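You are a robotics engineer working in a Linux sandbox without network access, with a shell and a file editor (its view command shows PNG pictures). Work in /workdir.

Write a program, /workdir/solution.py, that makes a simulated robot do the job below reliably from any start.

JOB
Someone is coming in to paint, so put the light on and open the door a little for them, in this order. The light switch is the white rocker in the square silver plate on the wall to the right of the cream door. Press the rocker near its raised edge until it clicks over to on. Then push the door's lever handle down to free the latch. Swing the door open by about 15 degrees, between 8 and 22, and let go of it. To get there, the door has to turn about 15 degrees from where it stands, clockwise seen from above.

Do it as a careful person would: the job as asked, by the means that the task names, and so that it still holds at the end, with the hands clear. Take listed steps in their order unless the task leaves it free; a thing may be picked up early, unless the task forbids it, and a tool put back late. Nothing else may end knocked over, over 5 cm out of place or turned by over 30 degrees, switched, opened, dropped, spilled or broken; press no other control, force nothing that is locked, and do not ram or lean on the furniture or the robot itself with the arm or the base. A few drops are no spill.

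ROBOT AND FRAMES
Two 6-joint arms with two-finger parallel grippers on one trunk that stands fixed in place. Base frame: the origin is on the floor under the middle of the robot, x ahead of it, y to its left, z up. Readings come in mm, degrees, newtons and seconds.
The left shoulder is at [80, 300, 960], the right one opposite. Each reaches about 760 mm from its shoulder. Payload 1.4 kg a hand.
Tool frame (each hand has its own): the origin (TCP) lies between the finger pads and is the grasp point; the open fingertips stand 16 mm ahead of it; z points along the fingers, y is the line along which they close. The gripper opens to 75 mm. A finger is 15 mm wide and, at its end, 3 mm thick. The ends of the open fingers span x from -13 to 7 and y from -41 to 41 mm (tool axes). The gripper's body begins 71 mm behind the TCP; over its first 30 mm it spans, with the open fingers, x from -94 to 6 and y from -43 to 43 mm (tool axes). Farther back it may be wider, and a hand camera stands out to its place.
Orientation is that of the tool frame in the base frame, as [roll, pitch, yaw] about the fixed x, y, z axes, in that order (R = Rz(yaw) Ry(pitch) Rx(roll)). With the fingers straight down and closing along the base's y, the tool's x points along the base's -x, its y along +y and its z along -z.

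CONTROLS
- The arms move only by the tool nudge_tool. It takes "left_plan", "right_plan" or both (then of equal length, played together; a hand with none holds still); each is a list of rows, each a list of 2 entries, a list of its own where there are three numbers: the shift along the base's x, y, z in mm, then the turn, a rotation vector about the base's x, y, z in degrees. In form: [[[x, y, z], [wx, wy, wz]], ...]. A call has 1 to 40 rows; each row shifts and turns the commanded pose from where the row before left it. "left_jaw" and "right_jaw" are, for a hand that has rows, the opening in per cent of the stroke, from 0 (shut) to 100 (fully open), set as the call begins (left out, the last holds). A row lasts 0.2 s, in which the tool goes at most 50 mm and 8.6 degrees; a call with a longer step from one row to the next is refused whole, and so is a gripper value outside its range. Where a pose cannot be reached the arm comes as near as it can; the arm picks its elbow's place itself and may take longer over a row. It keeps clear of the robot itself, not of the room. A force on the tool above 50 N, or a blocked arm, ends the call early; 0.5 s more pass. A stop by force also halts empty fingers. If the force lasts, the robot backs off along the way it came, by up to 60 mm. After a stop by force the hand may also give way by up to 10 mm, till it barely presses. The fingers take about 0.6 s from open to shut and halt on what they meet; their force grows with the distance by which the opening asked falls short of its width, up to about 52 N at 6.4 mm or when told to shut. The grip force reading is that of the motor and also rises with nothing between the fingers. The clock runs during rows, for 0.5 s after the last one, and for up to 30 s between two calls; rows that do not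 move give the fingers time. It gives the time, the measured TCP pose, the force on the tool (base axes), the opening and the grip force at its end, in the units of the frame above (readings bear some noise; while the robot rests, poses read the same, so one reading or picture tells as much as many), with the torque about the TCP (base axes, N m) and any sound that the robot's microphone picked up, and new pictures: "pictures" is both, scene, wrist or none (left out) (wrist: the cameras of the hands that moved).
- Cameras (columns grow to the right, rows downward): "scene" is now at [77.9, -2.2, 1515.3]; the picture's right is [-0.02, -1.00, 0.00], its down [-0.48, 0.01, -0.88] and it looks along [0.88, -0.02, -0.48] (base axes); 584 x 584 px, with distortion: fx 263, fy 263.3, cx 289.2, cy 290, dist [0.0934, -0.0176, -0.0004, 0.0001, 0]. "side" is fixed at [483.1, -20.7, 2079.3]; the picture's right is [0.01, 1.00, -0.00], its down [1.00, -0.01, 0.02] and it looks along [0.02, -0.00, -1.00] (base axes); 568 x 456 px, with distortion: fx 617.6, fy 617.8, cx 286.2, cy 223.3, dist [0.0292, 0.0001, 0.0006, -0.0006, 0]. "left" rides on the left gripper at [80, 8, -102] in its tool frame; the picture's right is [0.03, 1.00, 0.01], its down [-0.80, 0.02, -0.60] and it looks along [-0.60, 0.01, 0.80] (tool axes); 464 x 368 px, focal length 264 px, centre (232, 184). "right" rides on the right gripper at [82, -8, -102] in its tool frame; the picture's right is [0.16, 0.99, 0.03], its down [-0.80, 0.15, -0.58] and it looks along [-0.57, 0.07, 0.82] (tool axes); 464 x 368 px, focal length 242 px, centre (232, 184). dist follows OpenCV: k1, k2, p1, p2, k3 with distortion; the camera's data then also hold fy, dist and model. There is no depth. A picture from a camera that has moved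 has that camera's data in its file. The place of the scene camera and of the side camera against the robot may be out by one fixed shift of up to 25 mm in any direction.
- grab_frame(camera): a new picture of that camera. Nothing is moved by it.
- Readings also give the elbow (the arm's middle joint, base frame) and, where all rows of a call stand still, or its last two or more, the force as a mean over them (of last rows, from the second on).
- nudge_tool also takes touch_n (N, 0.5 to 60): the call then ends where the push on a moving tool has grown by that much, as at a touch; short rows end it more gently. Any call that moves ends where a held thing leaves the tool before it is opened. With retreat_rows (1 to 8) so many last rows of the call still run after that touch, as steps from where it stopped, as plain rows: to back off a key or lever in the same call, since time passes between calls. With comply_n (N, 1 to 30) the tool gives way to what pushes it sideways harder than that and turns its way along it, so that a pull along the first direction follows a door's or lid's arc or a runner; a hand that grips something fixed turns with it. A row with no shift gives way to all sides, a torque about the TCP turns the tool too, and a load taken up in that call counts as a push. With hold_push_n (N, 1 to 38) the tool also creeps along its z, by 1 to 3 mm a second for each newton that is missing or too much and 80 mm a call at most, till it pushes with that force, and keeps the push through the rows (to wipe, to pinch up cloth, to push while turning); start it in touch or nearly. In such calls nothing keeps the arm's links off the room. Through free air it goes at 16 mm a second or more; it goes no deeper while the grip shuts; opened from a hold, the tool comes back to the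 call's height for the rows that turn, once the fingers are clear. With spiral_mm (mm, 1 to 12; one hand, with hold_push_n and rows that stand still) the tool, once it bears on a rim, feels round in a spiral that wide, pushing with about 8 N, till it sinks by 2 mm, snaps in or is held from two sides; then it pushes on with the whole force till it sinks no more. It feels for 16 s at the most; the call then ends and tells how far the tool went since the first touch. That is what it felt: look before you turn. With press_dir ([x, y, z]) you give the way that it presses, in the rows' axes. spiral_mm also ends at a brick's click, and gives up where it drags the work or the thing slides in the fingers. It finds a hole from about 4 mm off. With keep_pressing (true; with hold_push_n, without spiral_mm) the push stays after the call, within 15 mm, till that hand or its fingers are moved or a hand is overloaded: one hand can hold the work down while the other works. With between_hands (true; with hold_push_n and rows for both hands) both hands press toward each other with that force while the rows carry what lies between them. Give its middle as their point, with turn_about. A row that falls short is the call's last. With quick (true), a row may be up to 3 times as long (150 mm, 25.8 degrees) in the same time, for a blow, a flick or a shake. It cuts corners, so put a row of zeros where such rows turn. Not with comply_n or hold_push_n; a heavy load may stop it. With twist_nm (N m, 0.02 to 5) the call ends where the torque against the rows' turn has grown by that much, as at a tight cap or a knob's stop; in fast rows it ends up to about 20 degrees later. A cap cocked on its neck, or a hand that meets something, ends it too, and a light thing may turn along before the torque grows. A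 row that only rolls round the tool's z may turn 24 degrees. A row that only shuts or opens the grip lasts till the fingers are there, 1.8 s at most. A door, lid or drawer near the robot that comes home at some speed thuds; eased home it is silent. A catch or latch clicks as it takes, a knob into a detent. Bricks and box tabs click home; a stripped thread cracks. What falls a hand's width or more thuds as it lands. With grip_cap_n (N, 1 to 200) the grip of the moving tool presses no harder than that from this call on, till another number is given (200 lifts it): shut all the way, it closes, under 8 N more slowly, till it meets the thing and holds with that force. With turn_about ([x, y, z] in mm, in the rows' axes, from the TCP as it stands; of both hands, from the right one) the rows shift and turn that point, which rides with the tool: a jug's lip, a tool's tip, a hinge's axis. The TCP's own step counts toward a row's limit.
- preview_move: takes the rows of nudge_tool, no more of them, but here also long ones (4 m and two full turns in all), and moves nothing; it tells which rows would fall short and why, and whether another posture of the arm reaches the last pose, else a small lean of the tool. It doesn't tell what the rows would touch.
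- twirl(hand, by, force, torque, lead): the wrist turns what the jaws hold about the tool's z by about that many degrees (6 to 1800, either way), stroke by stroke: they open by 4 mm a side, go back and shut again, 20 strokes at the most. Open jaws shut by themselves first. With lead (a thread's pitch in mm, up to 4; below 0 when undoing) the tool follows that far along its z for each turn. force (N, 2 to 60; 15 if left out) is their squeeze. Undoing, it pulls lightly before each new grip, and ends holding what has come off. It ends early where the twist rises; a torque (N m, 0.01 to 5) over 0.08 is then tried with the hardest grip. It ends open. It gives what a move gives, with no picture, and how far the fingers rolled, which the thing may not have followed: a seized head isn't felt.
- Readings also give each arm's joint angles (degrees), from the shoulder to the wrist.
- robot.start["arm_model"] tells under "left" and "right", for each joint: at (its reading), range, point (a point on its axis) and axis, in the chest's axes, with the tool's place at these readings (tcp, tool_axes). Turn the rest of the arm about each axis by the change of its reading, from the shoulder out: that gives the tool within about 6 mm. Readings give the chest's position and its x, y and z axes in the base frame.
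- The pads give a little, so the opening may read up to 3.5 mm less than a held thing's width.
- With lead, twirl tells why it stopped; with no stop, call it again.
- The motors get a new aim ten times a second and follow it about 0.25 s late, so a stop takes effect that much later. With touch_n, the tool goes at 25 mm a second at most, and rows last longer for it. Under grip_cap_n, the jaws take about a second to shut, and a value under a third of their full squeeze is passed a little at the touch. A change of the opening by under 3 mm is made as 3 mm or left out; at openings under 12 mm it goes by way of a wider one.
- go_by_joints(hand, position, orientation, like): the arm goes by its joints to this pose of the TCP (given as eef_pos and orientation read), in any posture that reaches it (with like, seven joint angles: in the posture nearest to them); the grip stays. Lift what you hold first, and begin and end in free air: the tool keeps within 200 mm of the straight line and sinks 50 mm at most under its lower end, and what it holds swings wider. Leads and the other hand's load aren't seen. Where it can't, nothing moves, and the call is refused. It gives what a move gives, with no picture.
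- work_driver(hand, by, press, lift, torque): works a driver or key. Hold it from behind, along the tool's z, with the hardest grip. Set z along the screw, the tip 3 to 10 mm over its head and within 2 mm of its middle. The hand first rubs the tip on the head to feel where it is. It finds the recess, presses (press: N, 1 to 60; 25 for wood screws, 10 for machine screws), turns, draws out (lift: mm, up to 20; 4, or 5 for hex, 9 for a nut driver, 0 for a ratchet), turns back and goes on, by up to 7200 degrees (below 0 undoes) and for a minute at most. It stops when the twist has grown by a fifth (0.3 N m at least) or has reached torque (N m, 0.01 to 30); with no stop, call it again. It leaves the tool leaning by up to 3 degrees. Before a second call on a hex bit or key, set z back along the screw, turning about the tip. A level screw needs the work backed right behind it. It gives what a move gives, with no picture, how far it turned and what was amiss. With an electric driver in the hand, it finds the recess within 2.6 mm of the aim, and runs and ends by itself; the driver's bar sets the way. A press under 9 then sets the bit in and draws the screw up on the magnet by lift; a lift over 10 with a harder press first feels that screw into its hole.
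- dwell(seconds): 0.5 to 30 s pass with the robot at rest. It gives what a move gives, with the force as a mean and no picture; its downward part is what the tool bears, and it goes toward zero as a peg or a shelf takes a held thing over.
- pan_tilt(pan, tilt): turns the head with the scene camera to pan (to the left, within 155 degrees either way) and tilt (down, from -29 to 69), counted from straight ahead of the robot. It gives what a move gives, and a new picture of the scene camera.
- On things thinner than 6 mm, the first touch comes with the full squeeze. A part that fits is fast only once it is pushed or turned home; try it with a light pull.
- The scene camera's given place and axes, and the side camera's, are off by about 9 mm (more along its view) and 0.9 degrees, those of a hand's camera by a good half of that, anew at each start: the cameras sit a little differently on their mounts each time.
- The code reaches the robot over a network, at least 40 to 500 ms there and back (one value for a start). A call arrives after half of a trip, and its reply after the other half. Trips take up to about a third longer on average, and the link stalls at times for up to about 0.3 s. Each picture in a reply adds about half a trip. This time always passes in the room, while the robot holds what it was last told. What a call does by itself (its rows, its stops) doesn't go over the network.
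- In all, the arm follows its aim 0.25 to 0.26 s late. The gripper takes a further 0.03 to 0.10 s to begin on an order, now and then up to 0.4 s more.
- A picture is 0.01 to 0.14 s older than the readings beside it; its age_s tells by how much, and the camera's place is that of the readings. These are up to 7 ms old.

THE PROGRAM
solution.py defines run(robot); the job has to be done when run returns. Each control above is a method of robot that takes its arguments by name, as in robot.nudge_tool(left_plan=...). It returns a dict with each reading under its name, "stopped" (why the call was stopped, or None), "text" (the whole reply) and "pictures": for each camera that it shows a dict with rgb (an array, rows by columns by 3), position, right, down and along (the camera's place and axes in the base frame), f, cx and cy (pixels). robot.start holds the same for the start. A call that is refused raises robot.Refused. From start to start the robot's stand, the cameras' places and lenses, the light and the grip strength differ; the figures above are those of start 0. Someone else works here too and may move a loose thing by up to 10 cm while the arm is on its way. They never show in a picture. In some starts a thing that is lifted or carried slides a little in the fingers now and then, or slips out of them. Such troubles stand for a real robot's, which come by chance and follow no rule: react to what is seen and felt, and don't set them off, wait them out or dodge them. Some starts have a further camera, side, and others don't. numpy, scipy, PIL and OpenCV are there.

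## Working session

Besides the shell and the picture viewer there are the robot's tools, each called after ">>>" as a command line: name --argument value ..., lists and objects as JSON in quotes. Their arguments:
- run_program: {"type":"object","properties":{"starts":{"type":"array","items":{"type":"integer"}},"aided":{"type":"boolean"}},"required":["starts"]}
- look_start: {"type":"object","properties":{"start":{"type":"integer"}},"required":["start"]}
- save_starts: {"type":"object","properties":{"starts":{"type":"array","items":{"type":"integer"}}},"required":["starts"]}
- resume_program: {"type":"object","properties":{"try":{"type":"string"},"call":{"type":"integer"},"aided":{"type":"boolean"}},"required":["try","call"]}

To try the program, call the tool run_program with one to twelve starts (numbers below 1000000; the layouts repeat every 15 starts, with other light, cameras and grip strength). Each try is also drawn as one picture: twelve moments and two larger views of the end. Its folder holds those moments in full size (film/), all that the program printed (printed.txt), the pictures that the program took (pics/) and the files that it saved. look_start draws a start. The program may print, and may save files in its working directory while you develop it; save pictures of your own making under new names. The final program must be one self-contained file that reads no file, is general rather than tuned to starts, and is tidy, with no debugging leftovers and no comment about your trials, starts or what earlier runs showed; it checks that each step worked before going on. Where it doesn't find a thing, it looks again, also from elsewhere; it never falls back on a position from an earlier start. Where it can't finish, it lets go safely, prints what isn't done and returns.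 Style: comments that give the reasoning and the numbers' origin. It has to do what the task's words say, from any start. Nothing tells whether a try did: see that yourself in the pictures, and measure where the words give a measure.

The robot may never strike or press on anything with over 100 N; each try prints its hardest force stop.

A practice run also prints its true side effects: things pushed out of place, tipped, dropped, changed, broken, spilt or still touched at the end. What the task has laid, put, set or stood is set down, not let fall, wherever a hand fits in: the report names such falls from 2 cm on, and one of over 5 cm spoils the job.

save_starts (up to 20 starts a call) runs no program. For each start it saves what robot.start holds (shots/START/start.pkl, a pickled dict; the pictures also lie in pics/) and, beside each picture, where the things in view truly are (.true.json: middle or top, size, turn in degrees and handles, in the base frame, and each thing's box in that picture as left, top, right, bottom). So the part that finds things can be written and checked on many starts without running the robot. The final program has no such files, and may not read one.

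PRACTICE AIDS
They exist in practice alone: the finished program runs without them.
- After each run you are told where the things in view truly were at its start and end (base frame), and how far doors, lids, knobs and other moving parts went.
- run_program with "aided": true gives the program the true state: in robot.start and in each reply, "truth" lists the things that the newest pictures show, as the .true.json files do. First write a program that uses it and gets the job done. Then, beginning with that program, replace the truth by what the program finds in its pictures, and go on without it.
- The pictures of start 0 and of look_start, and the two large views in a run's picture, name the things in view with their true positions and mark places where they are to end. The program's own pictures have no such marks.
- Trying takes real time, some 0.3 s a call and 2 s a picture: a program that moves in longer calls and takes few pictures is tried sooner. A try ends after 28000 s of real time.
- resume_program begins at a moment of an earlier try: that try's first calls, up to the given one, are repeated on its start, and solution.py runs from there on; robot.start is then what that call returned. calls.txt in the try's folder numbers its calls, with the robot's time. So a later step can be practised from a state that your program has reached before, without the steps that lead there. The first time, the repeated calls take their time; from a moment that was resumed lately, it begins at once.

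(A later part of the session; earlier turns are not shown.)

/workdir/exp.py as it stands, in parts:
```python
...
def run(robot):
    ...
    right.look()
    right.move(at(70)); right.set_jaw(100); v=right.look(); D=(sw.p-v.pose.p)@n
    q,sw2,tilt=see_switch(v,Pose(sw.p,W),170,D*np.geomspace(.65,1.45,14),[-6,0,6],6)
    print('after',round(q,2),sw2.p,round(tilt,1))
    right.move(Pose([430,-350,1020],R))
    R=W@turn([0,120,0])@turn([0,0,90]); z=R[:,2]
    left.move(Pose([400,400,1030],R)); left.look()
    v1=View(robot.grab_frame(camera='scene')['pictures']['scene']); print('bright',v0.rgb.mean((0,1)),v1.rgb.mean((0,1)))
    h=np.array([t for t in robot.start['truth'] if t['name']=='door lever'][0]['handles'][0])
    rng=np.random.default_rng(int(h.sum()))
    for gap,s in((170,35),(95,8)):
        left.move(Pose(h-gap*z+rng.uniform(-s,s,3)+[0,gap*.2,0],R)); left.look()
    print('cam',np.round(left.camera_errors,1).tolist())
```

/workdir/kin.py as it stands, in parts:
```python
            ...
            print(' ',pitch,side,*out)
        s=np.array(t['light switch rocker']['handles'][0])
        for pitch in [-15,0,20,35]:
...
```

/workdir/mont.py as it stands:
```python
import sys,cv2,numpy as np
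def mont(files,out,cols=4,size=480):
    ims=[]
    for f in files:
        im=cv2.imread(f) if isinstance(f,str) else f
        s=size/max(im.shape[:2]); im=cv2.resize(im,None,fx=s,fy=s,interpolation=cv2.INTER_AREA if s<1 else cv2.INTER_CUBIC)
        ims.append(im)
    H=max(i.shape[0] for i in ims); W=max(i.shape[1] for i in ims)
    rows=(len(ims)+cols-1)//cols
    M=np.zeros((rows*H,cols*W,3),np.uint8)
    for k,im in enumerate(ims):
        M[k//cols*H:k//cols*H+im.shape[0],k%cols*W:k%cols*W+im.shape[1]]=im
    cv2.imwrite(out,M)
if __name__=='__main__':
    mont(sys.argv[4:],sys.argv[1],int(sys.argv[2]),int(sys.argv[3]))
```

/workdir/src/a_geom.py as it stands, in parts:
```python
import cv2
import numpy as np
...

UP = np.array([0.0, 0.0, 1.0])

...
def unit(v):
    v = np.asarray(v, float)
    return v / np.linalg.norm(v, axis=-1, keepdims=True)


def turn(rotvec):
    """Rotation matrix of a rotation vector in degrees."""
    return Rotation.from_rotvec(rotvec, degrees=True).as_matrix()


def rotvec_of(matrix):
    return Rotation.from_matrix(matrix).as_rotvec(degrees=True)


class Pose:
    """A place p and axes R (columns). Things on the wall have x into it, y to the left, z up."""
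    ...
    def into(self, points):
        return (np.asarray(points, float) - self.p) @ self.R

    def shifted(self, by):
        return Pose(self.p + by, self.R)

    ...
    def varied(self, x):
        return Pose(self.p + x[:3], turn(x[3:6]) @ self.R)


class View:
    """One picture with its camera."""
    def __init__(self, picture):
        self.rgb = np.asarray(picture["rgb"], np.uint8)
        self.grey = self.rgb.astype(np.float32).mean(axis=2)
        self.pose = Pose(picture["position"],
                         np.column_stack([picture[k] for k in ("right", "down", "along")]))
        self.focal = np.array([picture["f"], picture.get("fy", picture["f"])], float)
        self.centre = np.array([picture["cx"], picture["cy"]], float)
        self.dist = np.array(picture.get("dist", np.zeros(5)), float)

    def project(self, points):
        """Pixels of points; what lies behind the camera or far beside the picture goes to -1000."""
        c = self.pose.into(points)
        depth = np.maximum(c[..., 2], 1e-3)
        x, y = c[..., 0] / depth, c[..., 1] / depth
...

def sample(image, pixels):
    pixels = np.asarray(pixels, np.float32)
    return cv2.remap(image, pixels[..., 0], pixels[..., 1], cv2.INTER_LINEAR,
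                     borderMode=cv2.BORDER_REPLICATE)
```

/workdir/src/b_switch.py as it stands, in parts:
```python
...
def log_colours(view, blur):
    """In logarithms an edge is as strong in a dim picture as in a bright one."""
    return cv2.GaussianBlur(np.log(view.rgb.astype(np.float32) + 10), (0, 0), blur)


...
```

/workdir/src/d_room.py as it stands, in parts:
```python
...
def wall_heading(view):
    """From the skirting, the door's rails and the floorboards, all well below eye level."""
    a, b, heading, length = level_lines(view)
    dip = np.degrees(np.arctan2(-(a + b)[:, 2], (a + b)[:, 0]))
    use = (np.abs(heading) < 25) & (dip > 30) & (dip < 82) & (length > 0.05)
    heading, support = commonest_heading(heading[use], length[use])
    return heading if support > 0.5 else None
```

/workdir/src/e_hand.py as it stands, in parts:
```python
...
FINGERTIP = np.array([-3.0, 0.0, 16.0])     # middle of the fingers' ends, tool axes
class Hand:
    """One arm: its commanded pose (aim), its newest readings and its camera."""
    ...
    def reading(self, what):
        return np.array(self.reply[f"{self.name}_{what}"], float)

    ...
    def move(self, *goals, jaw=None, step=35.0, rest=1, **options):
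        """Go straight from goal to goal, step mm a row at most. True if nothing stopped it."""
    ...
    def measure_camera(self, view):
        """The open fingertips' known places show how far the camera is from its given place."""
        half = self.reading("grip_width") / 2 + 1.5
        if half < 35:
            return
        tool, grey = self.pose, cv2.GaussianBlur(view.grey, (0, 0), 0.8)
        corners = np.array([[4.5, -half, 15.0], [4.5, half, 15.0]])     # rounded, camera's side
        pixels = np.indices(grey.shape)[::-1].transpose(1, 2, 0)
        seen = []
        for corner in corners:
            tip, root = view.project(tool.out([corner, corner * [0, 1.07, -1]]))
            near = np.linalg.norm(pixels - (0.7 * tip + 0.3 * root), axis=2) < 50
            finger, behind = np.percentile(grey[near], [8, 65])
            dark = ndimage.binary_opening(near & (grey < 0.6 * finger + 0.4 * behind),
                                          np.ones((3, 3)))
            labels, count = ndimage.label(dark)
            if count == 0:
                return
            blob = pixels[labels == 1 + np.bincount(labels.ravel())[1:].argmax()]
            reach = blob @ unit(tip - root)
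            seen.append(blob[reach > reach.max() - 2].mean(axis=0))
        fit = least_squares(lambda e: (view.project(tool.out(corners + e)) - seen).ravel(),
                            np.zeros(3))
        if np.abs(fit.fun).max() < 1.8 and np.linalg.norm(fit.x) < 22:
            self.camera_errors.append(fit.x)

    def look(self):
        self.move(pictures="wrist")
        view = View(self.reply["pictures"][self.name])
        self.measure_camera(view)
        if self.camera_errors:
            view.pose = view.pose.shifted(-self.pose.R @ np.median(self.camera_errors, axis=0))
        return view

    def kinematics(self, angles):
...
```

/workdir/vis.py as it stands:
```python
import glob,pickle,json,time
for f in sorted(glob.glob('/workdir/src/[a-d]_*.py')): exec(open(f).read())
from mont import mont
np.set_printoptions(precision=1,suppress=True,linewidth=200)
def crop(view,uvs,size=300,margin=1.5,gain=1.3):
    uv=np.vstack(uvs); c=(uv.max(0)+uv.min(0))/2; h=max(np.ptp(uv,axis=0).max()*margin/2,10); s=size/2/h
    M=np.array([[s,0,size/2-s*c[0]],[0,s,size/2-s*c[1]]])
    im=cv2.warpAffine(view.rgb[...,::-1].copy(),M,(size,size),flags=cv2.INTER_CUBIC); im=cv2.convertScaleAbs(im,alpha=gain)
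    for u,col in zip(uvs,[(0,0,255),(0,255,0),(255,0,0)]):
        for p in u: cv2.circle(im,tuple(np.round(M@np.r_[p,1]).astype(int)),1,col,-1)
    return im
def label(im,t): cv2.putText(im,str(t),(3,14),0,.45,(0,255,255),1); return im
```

View /workdir/pics/a.png

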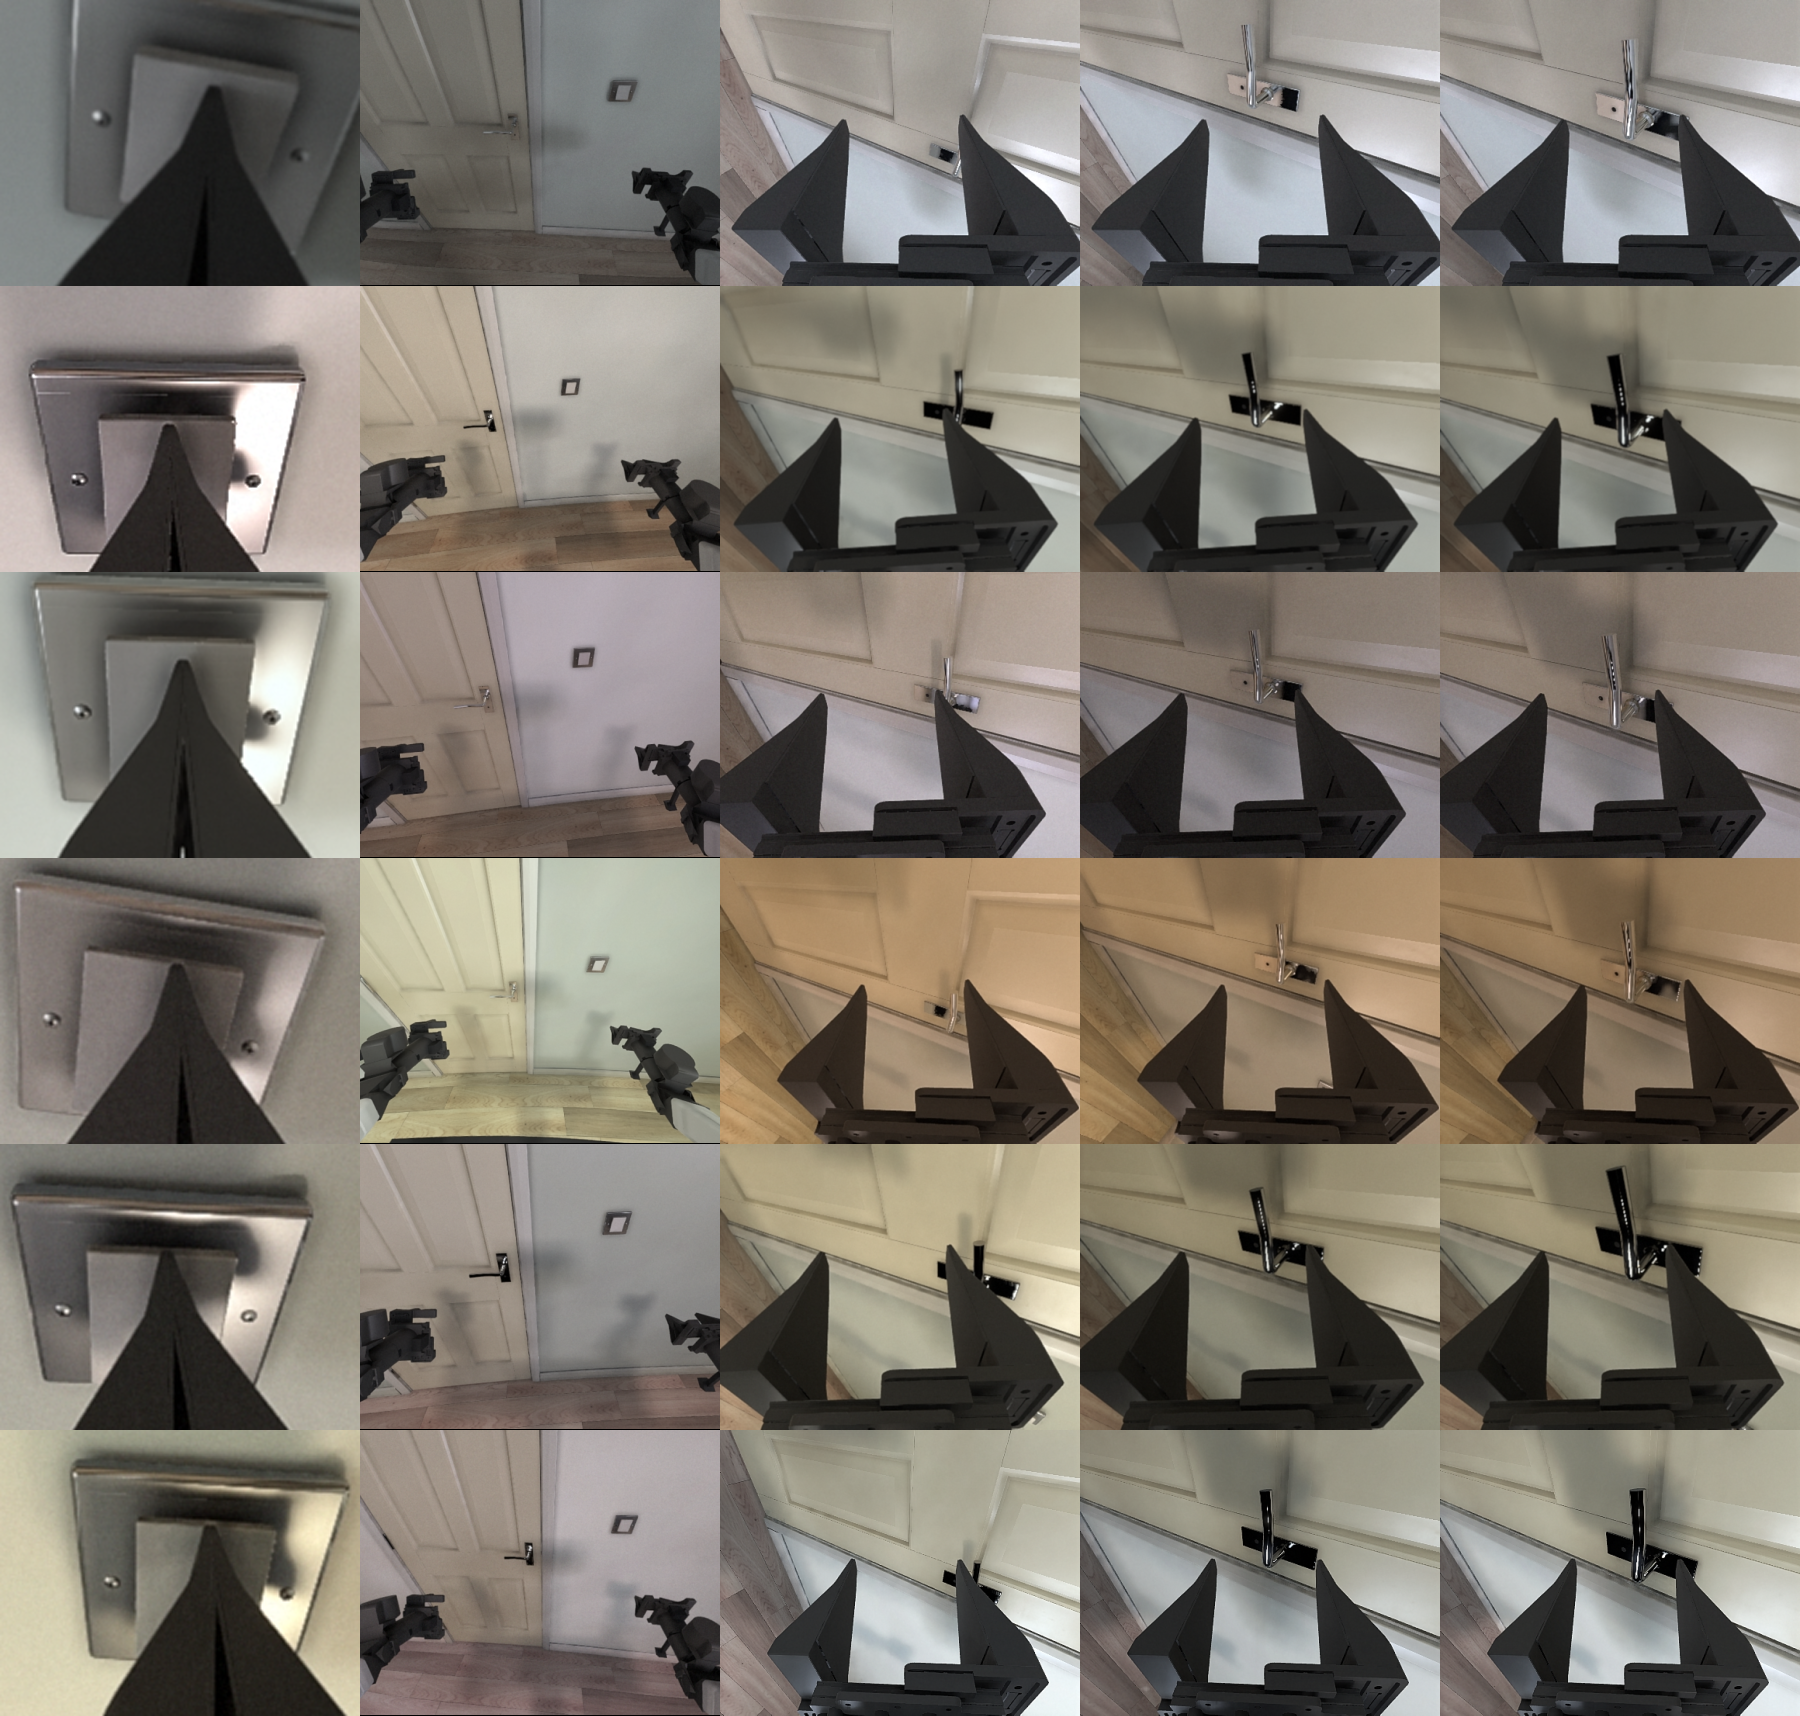

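```bash
cd /workdir; rm src/b_switch.py; cat > src/b_outline.py <<'E'


# ---------------------------------------------------------------- seeing the switch and the lever
#
# Both are bare metal and mirror the room, so they may look black, white or just like what they
# sit on. They are therefore found by shape alone: a search over the picture laid flat on trial
# walls, then a fit of their outline to the picture's edges. Their size gives their distance.

FLAT_MM = 2.0       # size of a pixel of the flattened picture


def side_points(a, b, count=12):
    """Points along the side from a to b, clear of its corners, each with the side's direction."""
    a, b = np.asarray(a, float), np.asarray(b, float)
    points = a + np.linspace(0.1, 0.9, count)[:, None] * (b - a)
    return np.stack([points, np.tile(unit(b - a), (count, 1))], axis=1)


def rectangle_points(face, wide, high):
    corners = face.out([[0, y * wide / 2, z * high / 2]
                        for y, z in ((-1, -1), (1, -1), (1, 1), (-1, 1))])
    return np.vstack([side_points(a, b) for a, b in zip(corners, np.roll(corners, -1, axis=0))])


def edge_maps(flat):
    """Strength, 0 to 1, of the level and of the upright edges in a flattened picture."""
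    level, upright = (np.abs(np.gradient(flat, axis=axis)).mean(axis=2) for axis in (0, 1))
    slopes = np.maximum(level - upright, 0), np.maximum(upright - level, 0)
    return [slope / (slope + 0.05) for slope in slopes]


def box_mean(flat, left, up, wide, high):
    """At each pixel, the mean over a box of that size that lies so many mm left of and above it."""
    size = max(1, round(wide / FLAT_MM)), max(1, round(high / FLAT_MM))
    return np.roll(cv2.blur(flat, size), (round(up / FLAT_MM), round(left / FLAT_MM)), (0, 1))


def rectangle_score(flat, wide, high, up=0.0):
    """The four sides' summed log strength, so that one strong line cannot stand in for them."""
    level, upright = edge_maps(flat)
    return sum(np.log(box_mean(level, 0, up + sign * high / 2, 0.8 * wide, 0) + 0.02)
               + np.log(box_mean(upright, sign * wide / 2, up, 0, 0.8 * high) + 0.02)
               for sign in (-1, 1))


class Switch:
    """A standard 86 mm plate; the rocker's measures are its proportions to that plate.

    The origin is the middle of the plate's face. A tilt above 0 raises the rocker's lower edge.
    """

    NAME = "light switch"
    PLATE, WIDE, HIGH, PROUD = 86.0, 44.0, 56.0, 9.0
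    PLAIN_AROUND = False
    LEAST_MATCH = 0.6

    @classmethod
    def score(cls, flattened):
        return (rectangle_score(flattened(0), cls.PLATE, cls.PLATE)
                + rectangle_score(flattened(cls.PROUD), cls.WIDE, cls.HIGH))

    @classmethod
    def outline(cls, eye, tilt):
        return np.vstack([
            rectangle_points(Pose([0, 0, 0], np.eye(3)), cls.PLATE, cls.PLATE),
            rectangle_points(Pose([-cls.PROUD, 0, 0], turn([0, tilt, 0])), cls.WIDE, cls.HIGH)])


class Lever:
    """A 118 mm lever of round bar on a backplate; the other measures are its proportions.

    The origin is where its spindle leaves the plate's face.
    """

    NAME = "door lever"
    PLATE_WIDE, PLATE_HIGH, PLATE_UP = 41.0, 158.0, -16.0
    KNEE, KINK, END = np.array([[-50.0, 0.0, 0.0], [-57.0, 56.0, 6.0], [-44.0, 118.0, -4.0]])
    RADIUS = 8.0
    PLAIN_AROUND = True
    LEAST_MATCH = 0.5

    @classmethod
    def score(cls, flattened):
        """The bar is a band of level streaks with plain door below it and beyond its end."""
        streaks = edge_maps(flattened(-cls.KNEE[0]))[0]
        length, thick = cls.END[1], 2 * cls.RADIUS
        on_bar = sum(np.log(box_mean(streaks, share * length, 0, 0.25 * length, thick) + 0.05)
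                     for share in (0.35, 0.6, 0.85))
        beside = (np.log(box_mean(streaks, length + 18, 0, 26, thick) + 0.15)
                  + np.log(box_mean(streaks, 0.6 * length, -22, 0.7 * length, thick) + 0.15))
        plate = rectangle_score(flattened(0), cls.PLATE_WIDE, cls.PLATE_HIGH, cls.PLATE_UP)
        return plate + 1.5 * (on_bar - beside)

    @classmethod
    def outline(cls, eye, tilt):
        """The bar's silhouette from eye, and the plate's sides where the bar leaves them free."""
        plate = rectangle_points(Pose([0, 0, cls.PLATE_UP], np.eye(3)),
                                 cls.PLATE_WIDE, cls.PLATE_HIGH)
        behind_knee = eye[2] * cls.KNEE[0] / (cls.KNEE[0] - eye[0])
        parts = [plate[np.abs(plate[:, 0, 2] - behind_knee / 2) > abs(behind_knee) / 2 + 14]]
        for a, b in ((cls.KNEE, cls.KINK), (cls.KINK, cls.END)):
            across = cls.RADIUS * unit(np.cross(b - a, eye - a))
            parts += [side_points(b + across, a + across, 8), side_points(a - across, b - across, 8)]
        rim = cls.END + 0.9 * np.cross(across, unit(cls.END - cls.KINK))
        return np.vstack(parts + [side_points(rim - 0.7 * across, rim + 0.7 * across, 8)])


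def log_colours(view, blur):
    """In logarithms an edge is as strong in a dim picture as in a bright one."""
    return cv2.GaussianBlur(np.log(view.rgb.astype(np.float32) + 10), (0, 0), blur)


def likely_poses(view, thing, near, span, scales, rolls):
    """The best few places within span mm of near, at these multiples of its distance."""
    grid = np.mgrid[0:1, -span:span:FLAT_MM, -span:span:FLAT_MM][:, 0].T * -1
    image = log_colours(view, 0.8)
    found = []
    for roll in rolls:
        R = near.R @ turn([roll, 0, 0])
        for scale in scales:
            wall = Pose(view.pose.p + scale * (near.p - view.pose.p), R).out(grid)
            score = thing.score(lambda proud: sample(image, view.project(wall - proud * R[:, 0])))
            best = np.unravel_index(score.argmax(), score.shape)
            found.append((score[best], Pose(wall[best], R)))
    return [pose for _, pose in sorted(found, key=lambda f: -f[0])[:6]]


def nearest_edges(image, at, outward, reach, plain_around):
    """For each outline pixel, the likeliest edge within some reach across it, and its weight."""
    offsets = np.arange(-2 * reach, 2 * reach + 6, 0.25)
    profiles = sample(image, at[:, None] + offsets[:, None] * outward[:, None])
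    slope = 4 * np.abs(ndimage.gaussian_filter1d(profiles, 2, axis=1, order=1)).mean(axis=2)
    peaks = slope * (slope == ndimage.maximum_filter1d(slope, 5, axis=1))
    weight = peaks ** 2 / (peaks ** 2 + 0.015 ** 2)     # grain stays under 1.5 % a pixel
    merit = np.sqrt(peaks)
    if plain_around:    # mirrored streaks outshine the silhouette, but only it has calm outside
        outside = np.roll(ndimage.uniform_filter1d(slope, 14, axis=1), -16, axis=1)
        merit = weight * peaks / (peaks + 0.02) / (1 + (outside / 0.025) ** 2)
    pick = (merit * np.exp(-0.5 * (offsets / reach) ** 2)).argmax(axis=1)
    return at + offsets[pick, None] * outward, weight[np.arange(len(pick)), pick]


def fit_outline(view, thing, guess, leeway):
    """Draw the thing's outline onto the picture's edges; leeway: degrees its axes may be off."""
    image = log_colours(view, 0.7)
    x = np.zeros(7)
    for reach in (5.0, 4.0, 3.0, 2.0, 1.5, 1.5):
        pose = guess.varied(x)
        eye = pose.into(view.pose.p)
        outline = thing.outline(eye, x[6])
        at = view.project(pose.out(outline[:, 0]))
        outward = unit(view.project(pose.out(outline.sum(axis=1))) - at + 1e-9)[:, ::-1] * [1, -1]
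        edges, weight = nearest_edges(image, at, outward, reach, thing.PLAIN_AROUND)

        def misses(x):
            drawn = view.project(guess.varied(x).out(thing.outline(eye, x[6])[:, 0]))
            return ((drawn - edges) * outward).sum(axis=1)

        x = least_squares(lambda x: np.r_[weight * misses(x), x[3:6] / leeway, x[6] / 30],
                          x, loss="soft_l1", f_scale=0.5, max_nfev=12).x
    return Sighting(np.mean(weight * np.exp(-(misses(x) / 1.5) ** 2)), guess.varied(x), x[6])


def spot(view, thing, near, span, scales, rolls, leeway):
    return max((fit_outline(view, thing, guess, leeway)
                for guess in likely_poses(view, thing, near, span, scales, rolls)),
               key=lambda sighting: sighting.match)
E
sed -i 's/^import cv2/from collections import namedtuple\n\nimport cv2/; s/^UP = np.array(\[0.0, 0.0, 1.0\])/&\n\n# match: the share of the outline that lies on edges of the picture; tilt: the rocker'"'"'s, in degrees.\nSighting = namedtuple("Sighting", "match pose tilt")/' src/a_geom.py
cat > t4.py <<'E'
from vis import *
ims=[]
rng=np.random.default_rng(0)
for i in [1,3,5,6,8,10]:
    L=pickle.load(open(f'runs/004_start{i}/log.pkl','rb'))
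    T=L[0][2]['truth'][1]; piv=np.array(T['pivot']); W=turn(UP*wall_heading(View(L[0][2]['pictures']['scene'])))
    pl=[r['pictures']['left'] for t,k,r in L if 'left' in r.get('pictures',{})]
    ps=[r['pictures']['scene'] for t,k,r in L if 'scene' in r.get('pictures',{})]
    for k,p in enumerate([ps[-1],pl[-2],pl[-1]]):
        v=View(p); t0=time.time()
        if k==0: s=spot(v,Lever,Pose(piv+[0,100,50],W),400,np.geomspace(.88,1.14,7),[0],1.5)
        else: s=spot(v,Lever,Pose(piv+rng.uniform(-30,30,3),W),220,np.geomspace(.7,1.4,12),[-6,0,6],5)
        print(i,k,round(s.match,2),s.pose.p-piv,s.pose.out([-51,80,2])-Pose(piv,W).out([-51,80,2]),rotvec_of(s.pose.R@W.T),round(time.time()-t0,1))
        o=Lever.outline(s.pose.into(v.pose.p),0); at=v.project(s.pose.out(o[:,0]))
        out=unit(v.project(s.pose.out(o.sum(1)))-at)[:,::-1]*[1,-1]
        ims.append(label(crop(v,[at]+([at+3*out] if i==1 and k==2 else []),300,1.3),i))
mont(ims,'pics/a.png',6,300)
E
python3 t4.py
```

```text
1 0 0.7 [-4.1 13.7 14.6] [-4.5 13.5 11.4] [-0.4 -3.1  0.3] 0.9
1 1 0.81 [ 12.6  -9.2 -23.4] [ 16.9  -6.9 -20. ] [ 2.8 -0.9 -3. ] 1.0
1 2 0.76 [ 13.8 -11.5 -19.5] [ 18.7  -8.9 -16. ] [ 2.4 -0.1 -3.4] 1.0
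3 0 0.77 [-0.3  4.5 -4.2] [-0.9  4.1 -6.7] [ 0.6 -3.3  0.4] 0.9
3 1 0.73 [10.2 -9.4  0.2] [  8.6 -10.7  -5.2] [-2.2 -2.4  1.2] 1.1
3 2 0.72 [ 15.6 -10.   -3.4] [16.4 -9.5 -8.9] [-2.7 -1.9 -0.6] 1.0
5 0 0.71 [  2.   36.2 -12.1] [ -2.5  32.3 -13.7] [ 0.1 -1.6  3.6] 0.9
5 1 0.7 [ 19.7  -7.2 -20.5] [ 21.9  -5.5 -21.6] [-1.7  1.1 -1.6] 1.0
5 2 0.7 [ 11.3  -4.4 -12.9] [ 12.4  -3.5 -14.7] [-2.   0.7 -0.8] 1.0
6 0 0.68 [  5.3 -12.8 -10.6] [  3.5 -13.9 -12.4] [-0.7 -1.   1.2] 0.9
6 1 0.75 [ 18.2  -8.1 -47.5] [ 18.3  -8.8 -38.2] [5.4 1.9 0.1] 1.0
6 2 0.74 [ 12.9  -7.8 -36.8] [ 12.2  -9.  -27.5] [4.8 2.9 0.7] 1.0
8 0 0.7 [  2.8 -17.5   1.2] [  2.4 -17.8  -1.2] [ 0.6 -3.3  0.3] 0.9
8 1 0.78 [ 75.6 -34.7 -30.1] [ 81.5 -31.5 -44.1] [-9.3 -1.3 -4.3] 1.0
8 2 0.75 [ 4.8 -3.  11.9] [ 0.7 -6.5  2.2] [-4.1 -4.3  3.3] 1.0
10 0 0.78 [ 19.1 -15.5  -7.8] [ 18.8 -15.6 -10.4] [-0.1 -3.2  0.1] 0.9
10 1 0.85 [ 10.  -23.1  -3. ] [ 10.3 -22.9  -6.2] [-0.8 -2.7 -0.2] 1.0
10 2 0.83 [ 12.1 -25.5  -5.1] [ 13.7 -24.7  -8.6] [-1.1 -2.5 -1.1] 1.0
```

View /workdir/pics/a.png

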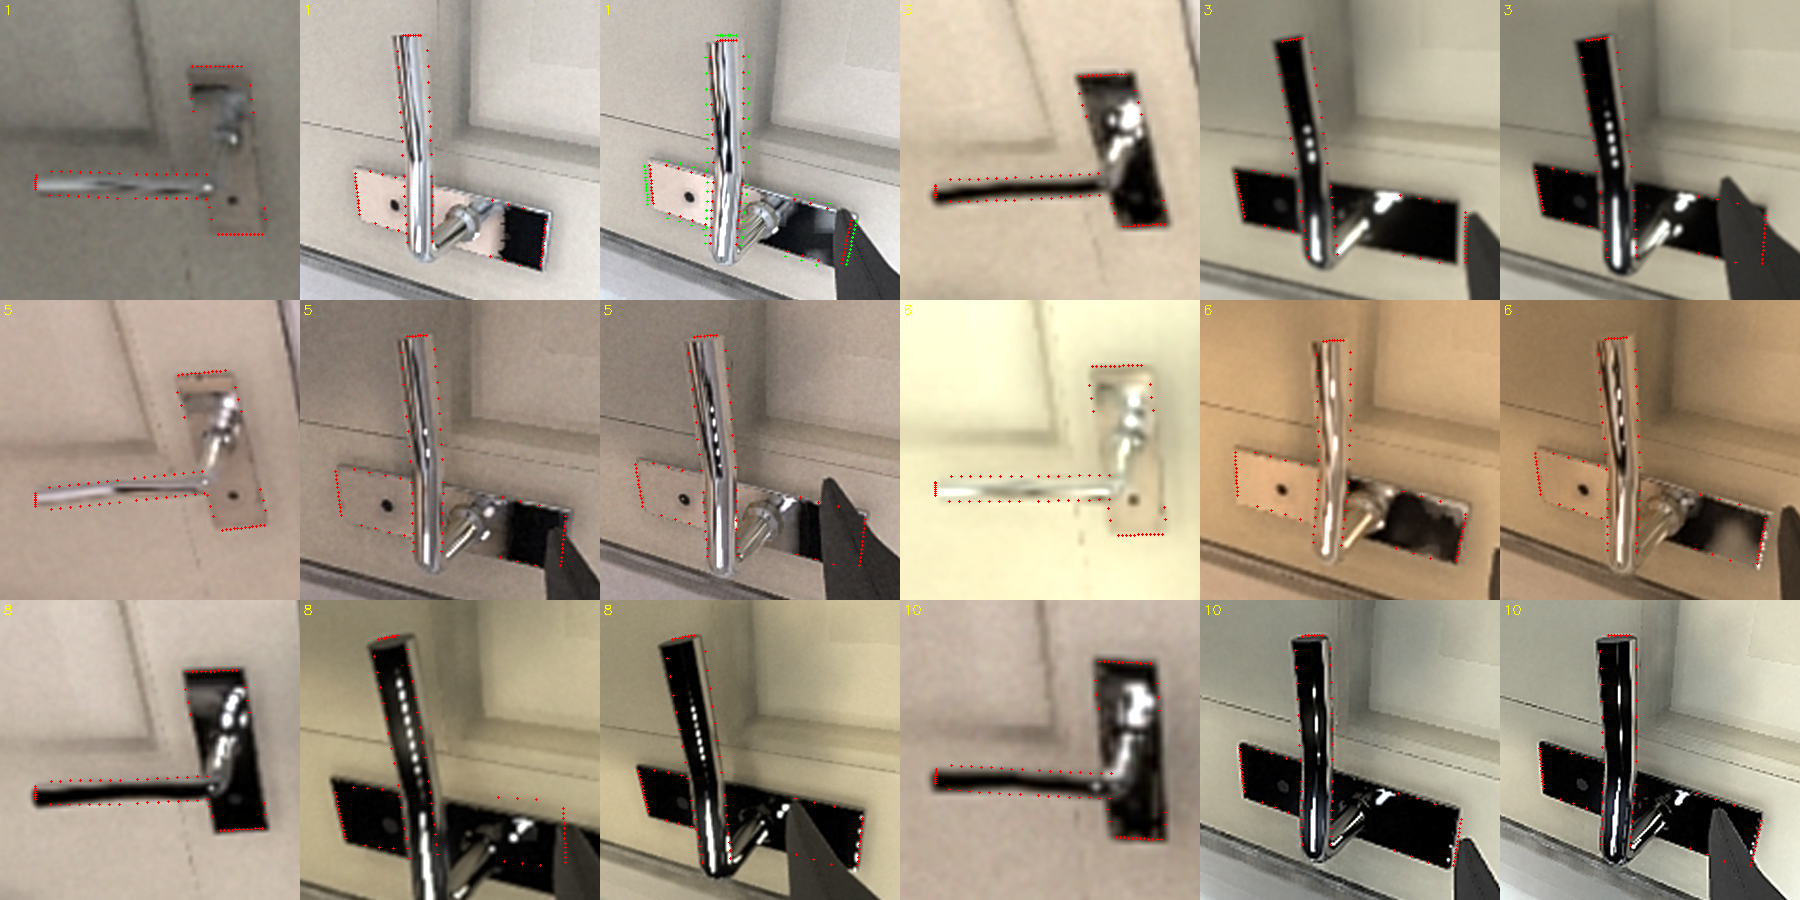

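```bash
cd /workdir; ls . src runs; cat > t5.py <<'E'
from vis import *
# joint refinement of the lever's proportions over all hand pictures
data=[]
for i in [1,3,5,6,8,10]:
    L=pickle.load(open(f'runs/004_start{i}/log.pkl','rb'))
    T=L[0][2]['truth'][1]; piv=np.array(T['pivot']); W=turn(UP*wall_heading(View(L[0][2]['pictures']['scene'])))
    for r in [r for t,k,r in L if 'left' in r.get('pictures',{})][-2:]: data.append((i,r,piv,W))
for d,tags in(('002',['lv150','lv100','lv60','lv0','swing9']),('003',['lv40'])):
    D=dict(pickle.load(open(f'runs/{d}_start0/log.pkl','rb')))
    for t in tags: data.append((t,D[t],np.array([760,198,990.]),np.eye(3)))
D=dict(pickle.load(open(f'runs/003_start0/log.pkl','rb')))
data.append(('back',D['back'],np.array([600,215,990.]),turn([0,0,-15])))
pickle.dump(data,open('leverdata.pkl','wb'))
ims=[]
for i,r,piv,W in data[-7:]:
    v=View(r['pictures']['left'])
    s=spot(v,Lever,Pose(piv,W),220,np.geomspace(.8,1.25,9),[-6,0,6],5)
    print(i,round(s.match,2),s.pose.p,s.pose.out([-51,80,2]),rotvec_of(s.pose.R@W.T),r['left_eef_pos'])
    o=Lever.outline(s.pose.into(v.pose.p),0); at=v.project(s.pose.out(o[:,0]))
    ims.append(label(crop(v,[at],400,1.3),i))
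ims.append(D['lv0']['pictures']['left']['rgb'][90:290,140:340,::-1])
mont(ims,'pics/a.png',4,400)
E
python3 t5.py
```

```text
.:
an1.py
an2.py
an3.py
an4.py
an5.py
dev_wrap.py
dump.py
exp.py
kin.py
lib0.py
mont.py
pics
runs
shots
solution.py
src
start0
t1.py
t2.py
t3.py
t4.py
vis.py
z.py

runs:
002_start0
003_start0
004_start1
004_start10
004_start3
004_start5
004_start6
004_start8

src:
a_geom.py
b_outline.py
d_room.py
e_hand.py
lv150 0.86 [767.6 192.3 967.6] [722.4 275.3 976.8] [ 2.9  3.7 -3.8] [556.7, 267.2, 1094.7]
lv100 0.78 [773.6 190.  975.5] [727.1 272.1 985.4] [ 2.8  4.6 -2.8] [600.4, 267.5, 1027.3]
lv60 0.85 [772.  191.3 975.1] [726.8 274.3 984.5] [ 2.6  4.3 -3.8] [634.0, 266.9, 1056.0]
lv0 0.6 [778.7 184.6 990.4] [738.  270.1 984.5] [-3.1 -4.3 -7.1] [685.3, 266.6, 1020.5]
swing9 0.82 [771.7 183.  974.1] [726.9 266.3 982.1] [ 2.1  3.5 -4.2] [589.5, 284.8, 1019.0]
lv40 0.55 [ 750.6  198.9 1002.8] [ 702.1  280.3 1008.1] [ 1.3  1.6 -1.7] [692.4, 279.5, 1017.9]
back 0.74 [639.8 155.4 920.8] [615.6 246.9 914.9] [-5.1  0.5 -2.8] [513.0, 326.9, 1036.8]
```

View /workdir/pics/a.png

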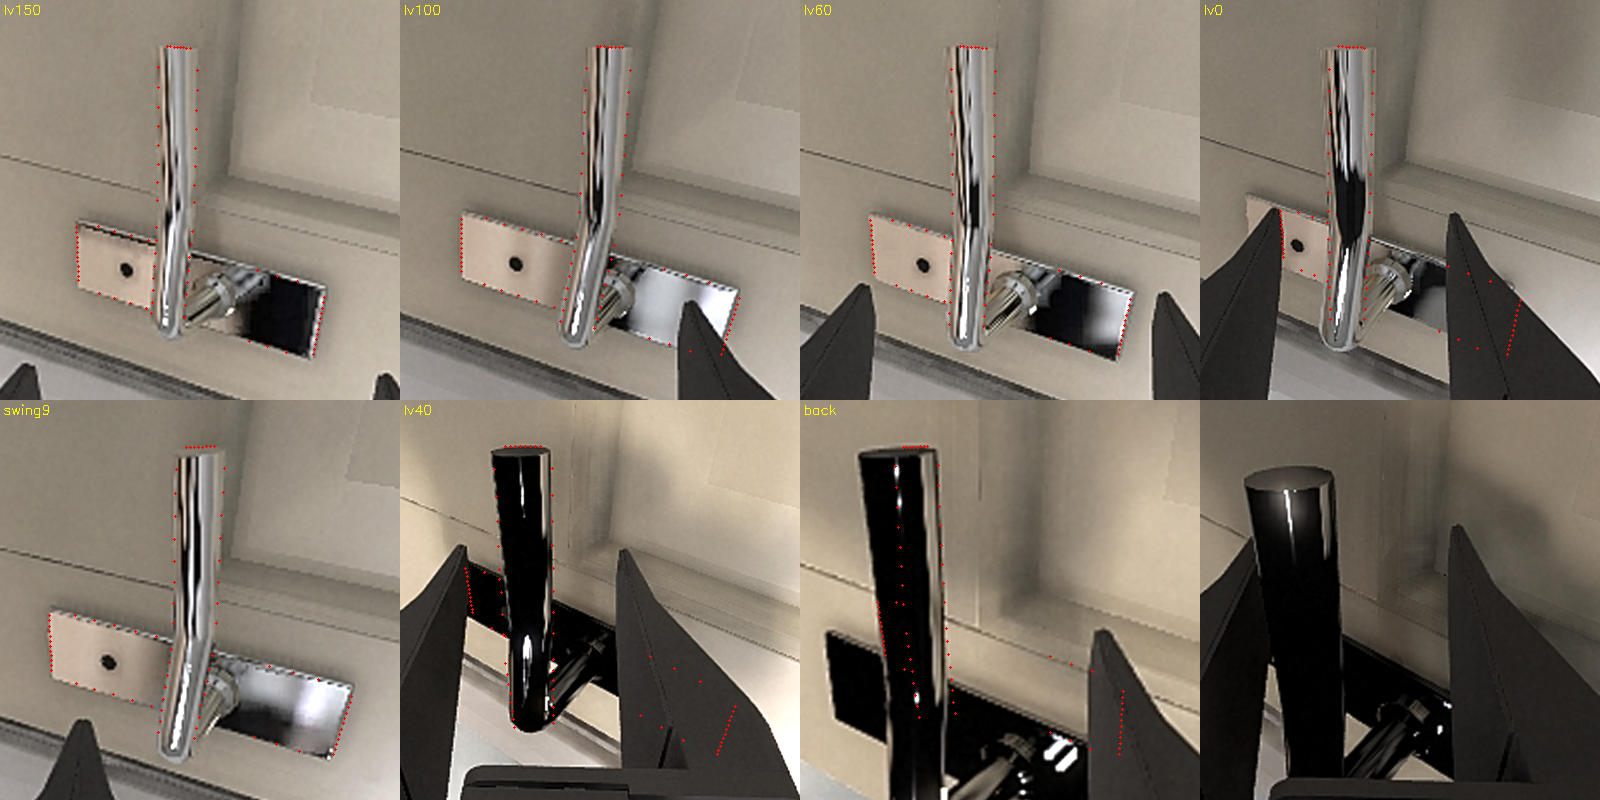

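```bash
cd /workdir; python3 - <<'E'
import re
def sub(f,a,b):
    s=open(f).read(); assert a in s,(f,a); open(f,'w').write(s.replace(a,b))
sub('src/a_geom.py','''        self.dist = np.array(picture.get("dist", np.zeros(5)), float)
''','''        self.dist = np.array(picture.get("dist", np.zeros(5)), float)
        self.clear = np.ones_like(self.grey)        # 0 where the hand's own fingers are in the way

    def pixels(self):
        return np.indices(self.grey.shape)[::-1].transpose(1, 2, 0)
''')
sub('src/e_hand.py','''        pixels = np.indices(grey.shape)[::-1].transpose(1, 2, 0)
        seen = []''','''        pixels, seen = view.pixels(), []''')
sub('src/e_hand.py','''    def look(self):
        self.move(pictures="wrist")
        view = View(self.reply["pictures"][self.name])
        self.measure_camera(view)
        if self.camera_errors:
            view.pose = view.pose.shifted(-self.pose.R @ np.median(self.camera_errors, axis=0))
        return view
''','''    def mask_fingers(self, view):
        """Seen from the camera, each finger is a wedge that widens from its tip to the body."""
        tool = self.pose
        eye, rays = tool.into(view.pose.p), view.rays(view.pixels()) @ tool.R
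        _, y, z = (eye + rays * (6 - eye[0]) / np.minimum(rays[:, :1], -1e-3)).T
        off_finger = np.abs(np.abs(y) - self.reading("grip_width") / 2 - 1.5)
        hidden = (z < -50) | ((z < 20) & (off_finger < 4 + 0.35 * (FINGERTIP[2] - z)))
        view.clear[hidden.reshape(view.clear.shape)] = 0

    def look(self):
        self.move(pictures="wrist")
        view = View(self.reply["pictures"][self.name])
        self.measure_camera(view)
        if self.camera_errors:
            view.pose = view.pose.shifted(-self.pose.R @ np.median(self.camera_errors, axis=0))
        self.mask_fingers(view)
        return view
''')
sub('src/b_outline.py','''        rim = cls.END + 0.9 * np.cross(across, unit(cls.END - cls.KINK))
        return np.vstack(parts + [side_points(rim - 0.7 * across, rim + 0.7 * across, 8)])
''','''        rim = cls.END + 0.9 * np.cross(unit(cls.END - cls.KINK), across) * cls.RIM
        bend = cls.KNEE + cls.BEND * np.cross(across, unit(eye - cls.KNEE))
        return np.vstack(parts + [side_points(rim - 0.7 * across, rim + 0.7 * across, 10),
                                  side_points(bend + 0.4 * across, bend - 0.4 * across, 8)])
''')
sub('src/b_outline.py','    RADIUS = 8.0\n','    RADIUS, RIM, BEND = 8.0, -1.0, 0.8\n')
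sub('src/b_outline.py','''reach, thing.PLAIN_AROUND)

        def misses''','''reach, thing.PLAIN_AROUND)
        clear = sample(view.clear, [at, edges], cv2.BORDER_CONSTANT)
        weight = weight * clear.min(axis=0)

        def misses''')
sub('src/b_outline.py','''    return Sighting(np.mean(weight * np.exp(-(misses(x) / 1.5) ** 2)), guess.varied(x), x[6])''',
'''    # What is hidden speaks neither for nor against the pose.
    match = np.mean(weight * np.exp(-(misses(x) / 1.5) ** 2) + 0.4 * (1 - clear[0]))
    fit_outline.last = edges, outward, weight, eye
    return Sighting(match, guess.varied(x), x[6])''')
sub('src/a_geom.py','''def sample(image, pixels):
    pixels = np.asarray(pixels, np.float32)
    return cv2.remap(image, pixels[..., 0], pixels[..., 1], cv2.INTER_LINEAR,
                     borderMode=cv2.BORDER_REPLICATE)''','''def sample(image, pixels, border=cv2.BORDER_REPLICATE):
    pixels = np.asarray(pixels, np.float32)
    return cv2.remap(image, pixels[..., 0], pixels[..., 1], cv2.INTER_LINEAR, borderMode=border)''')
sub('vis.py','[a-d]_','[a-e]_')
E
cat >> vis.py <<'E'
def handview(r,name,errs):
    h=Hand.__new__(Hand); h.name=name; h.reply=r; h.camera_errors=errs; h.move=lambda **k:None
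    return h.look()
def drawfit(v,thing,s,size=300):
    at=v.project(s.pose.out(thing.outline(s.pose.into(v.pose.p),s.tilt)[:,0]))
    c=sample(v.clear,[at],cv2.BORDER_CONSTANT)[0]>.5
    return crop(v,[at[c],at[~c]],size,1.3)
E
cat > t6.py <<'E'
from vis import *
data=pickle.load(open('leverdata.pkl','rb')); errs={}; ims=[]; views=[]
for i,r,piv,W in data:
    views.append(handview(r,'left',errs.setdefault(i if isinstance(i,int) else 0,[])))
print(errs[0])
S=[spot(v,Lever,Pose(d[2],d[3]),200,np.geomspace(.72,1.35,12),[-6,0,6],5) for v,d in zip(views,data)]
def setm(m):
    Lever.PLATE_WIDE,Lever.PLATE_HIGH,Lever.PLATE_UP=m[:3]
    Lever.KNEE=np.array([m[3],0,0]);Lever.KINK=np.array([m[4],56,m[5]]);Lever.END=np.array([m[6],118,m[7]]);Lever.RADIUS,Lever.RIM,Lever.BEND=m[8:11]
m0=np.array([41,158,-16,-50,-57,6,-44,-4,8,-1,.8]); m=m0.copy()
for it in range(3):
    last=[]
    for k,v in enumerate(views):
        S[k]=fit_outline(v,Lever,S[k].pose,8); last.append(fit_outline.last)
    def res(x):
        setm(x[:11]); out=[(x[:11]-m0)*np.r_[[.2]*3,[1]*5,.2,1,1]]
        for k,v in enumerate(views):
            e,o,w,eye=last[k]; P=Lever.outline(eye,0)[:,0]
            if len(P)!=len(e): P=np.vstack([P,P])[:len(e)]
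            out.append(w*((v.project(S[k].pose.varied(x[11+6*k:17+6*k]).out(P))-e)*o).sum(1)); out.append(x[14+6*k:17+6*k]/5)
        return np.concatenate(out)
    m=least_squares(res,np.r_[m,np.zeros(6*len(views))],loss='cauchy',f_scale=.7,max_nfev=10).x[:11]; setm(m); print(m)
for v,(i,r,piv,W) in zip(views,data):
    s=spot(v,Lever,Pose(piv,W),200,np.geomspace(.72,1.35,12),[-6,0,6],5)
    print(i,round(s.match,2),s.pose.out([-51,80,2]),rotvec_of(s.pose.R@W.T),r['left_eef_pos'])
    ims.append(label(drawfit(v,Lever,s,280),i))
mont(ims,'pics/a.png',5,280)
E
time python3 t6.py
```

```text
[array([0.7, 2.7, 9.8]), array([-0. ,  2.9, 10.3])]
[ 41.4 158.7 -15.6 -50.7 -56.1   5.8 -44.3  -4.1   8.   -1.8   0.8]
[ 41.4 158.8 -15.5 -50.9 -55.9   5.9 -44.4  -4.2   8.   -1.8   0.8]
[ 41.4 158.9 -15.4 -51.4 -55.3   5.6 -44.5  -4.3   7.9  -2.2   0.8]
1 0.82 [ 668.6  184.9 1002.4] [ 2.7 -0.4 -3.3] [491.1, 202.9, 1135.0]
1 0.7 [ 648.   190.  1019.7] [ 3.4 -1.4 -0.3] [549.3, 200.4, 1068.3]
3 0.74 [ 663.9  333.3 1007.1] [-2.6 -2.1 -1.3] [495.3, 360.7, 1103.6]
3 0.72 [ 649.1  340.2 1016.5] [-2.1 -2.7 -0.1] [553.6, 352.3, 1061.7]
5 0.69 [682.1 322.5 992.1] [-1.6  1.  -1.9] [490.0, 347.6, 1086.1]
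5 0.7 [ 668.   323.4 1000.8] [-1.7  0.3 -0.6] [568.4, 336.9, 1050.9]
6 0.69 [639.1 210.  985.7] [ 4.9  2.4 -1.1] [426.2, 271.5, 1099.2]
6 0.7 [ 619.   214.2 1004.9] [5.4 2.  0.8] [515.8, 235.2, 1076.0]
8 0.79 [ 613.6  270.9 1035.6] [-4.9 -3.8  3.3] [466.6, 312.2, 1110.5]
8 0.74 [ 609.3  269.3 1033.5] [-4.  -4.4  2.8] [513.7, 277.4, 1078.3]
10 0.7 [ 664.5  178.5 1033.9] [-0.7 -3.1  2.1] [543.4, 213.2, 1105.4]
10 0.8 [ 688.3  165.8 1018.1] [-1.2 -2.6 -1.7] [584.0, 190.7, 1067.2]
lv150 0.87 [734.2 272.5 968.9] [ 2.6  4.5 -5.7] [556.7, 267.2, 1094.7]
lv100 0.77 [720.2 270.3 987.3] [ 2.7  5.5 -3. ] [600.4, 267.5, 1027.3]
lv60 0.86 [718.5 272.9 985.8] [ 2.8  4.6 -3.9] [634.0, 266.9, 1056.0]
lv0 0.59 [715.5 272.8 996.1] [ 1.  -1.7 -4.6] [685.3, 266.6, 1020.5]
swing9 0.85 [720.1 266.9 983.8] [ 2.1  3.9 -4.9] [589.5, 284.8, 1019.0]
lv40 0.4 [ 738.7  128.3 1161.9] [6. 0. 0.] [692.4, 279.5, 1017.9]
back 0.74 [602.8 254.8 924.4] [-0.6 -1.2  0.6] [513.0, 326.9, 1036.8]
real	0m51.565s
user	0m53.439s
sys	0m0.296s
```

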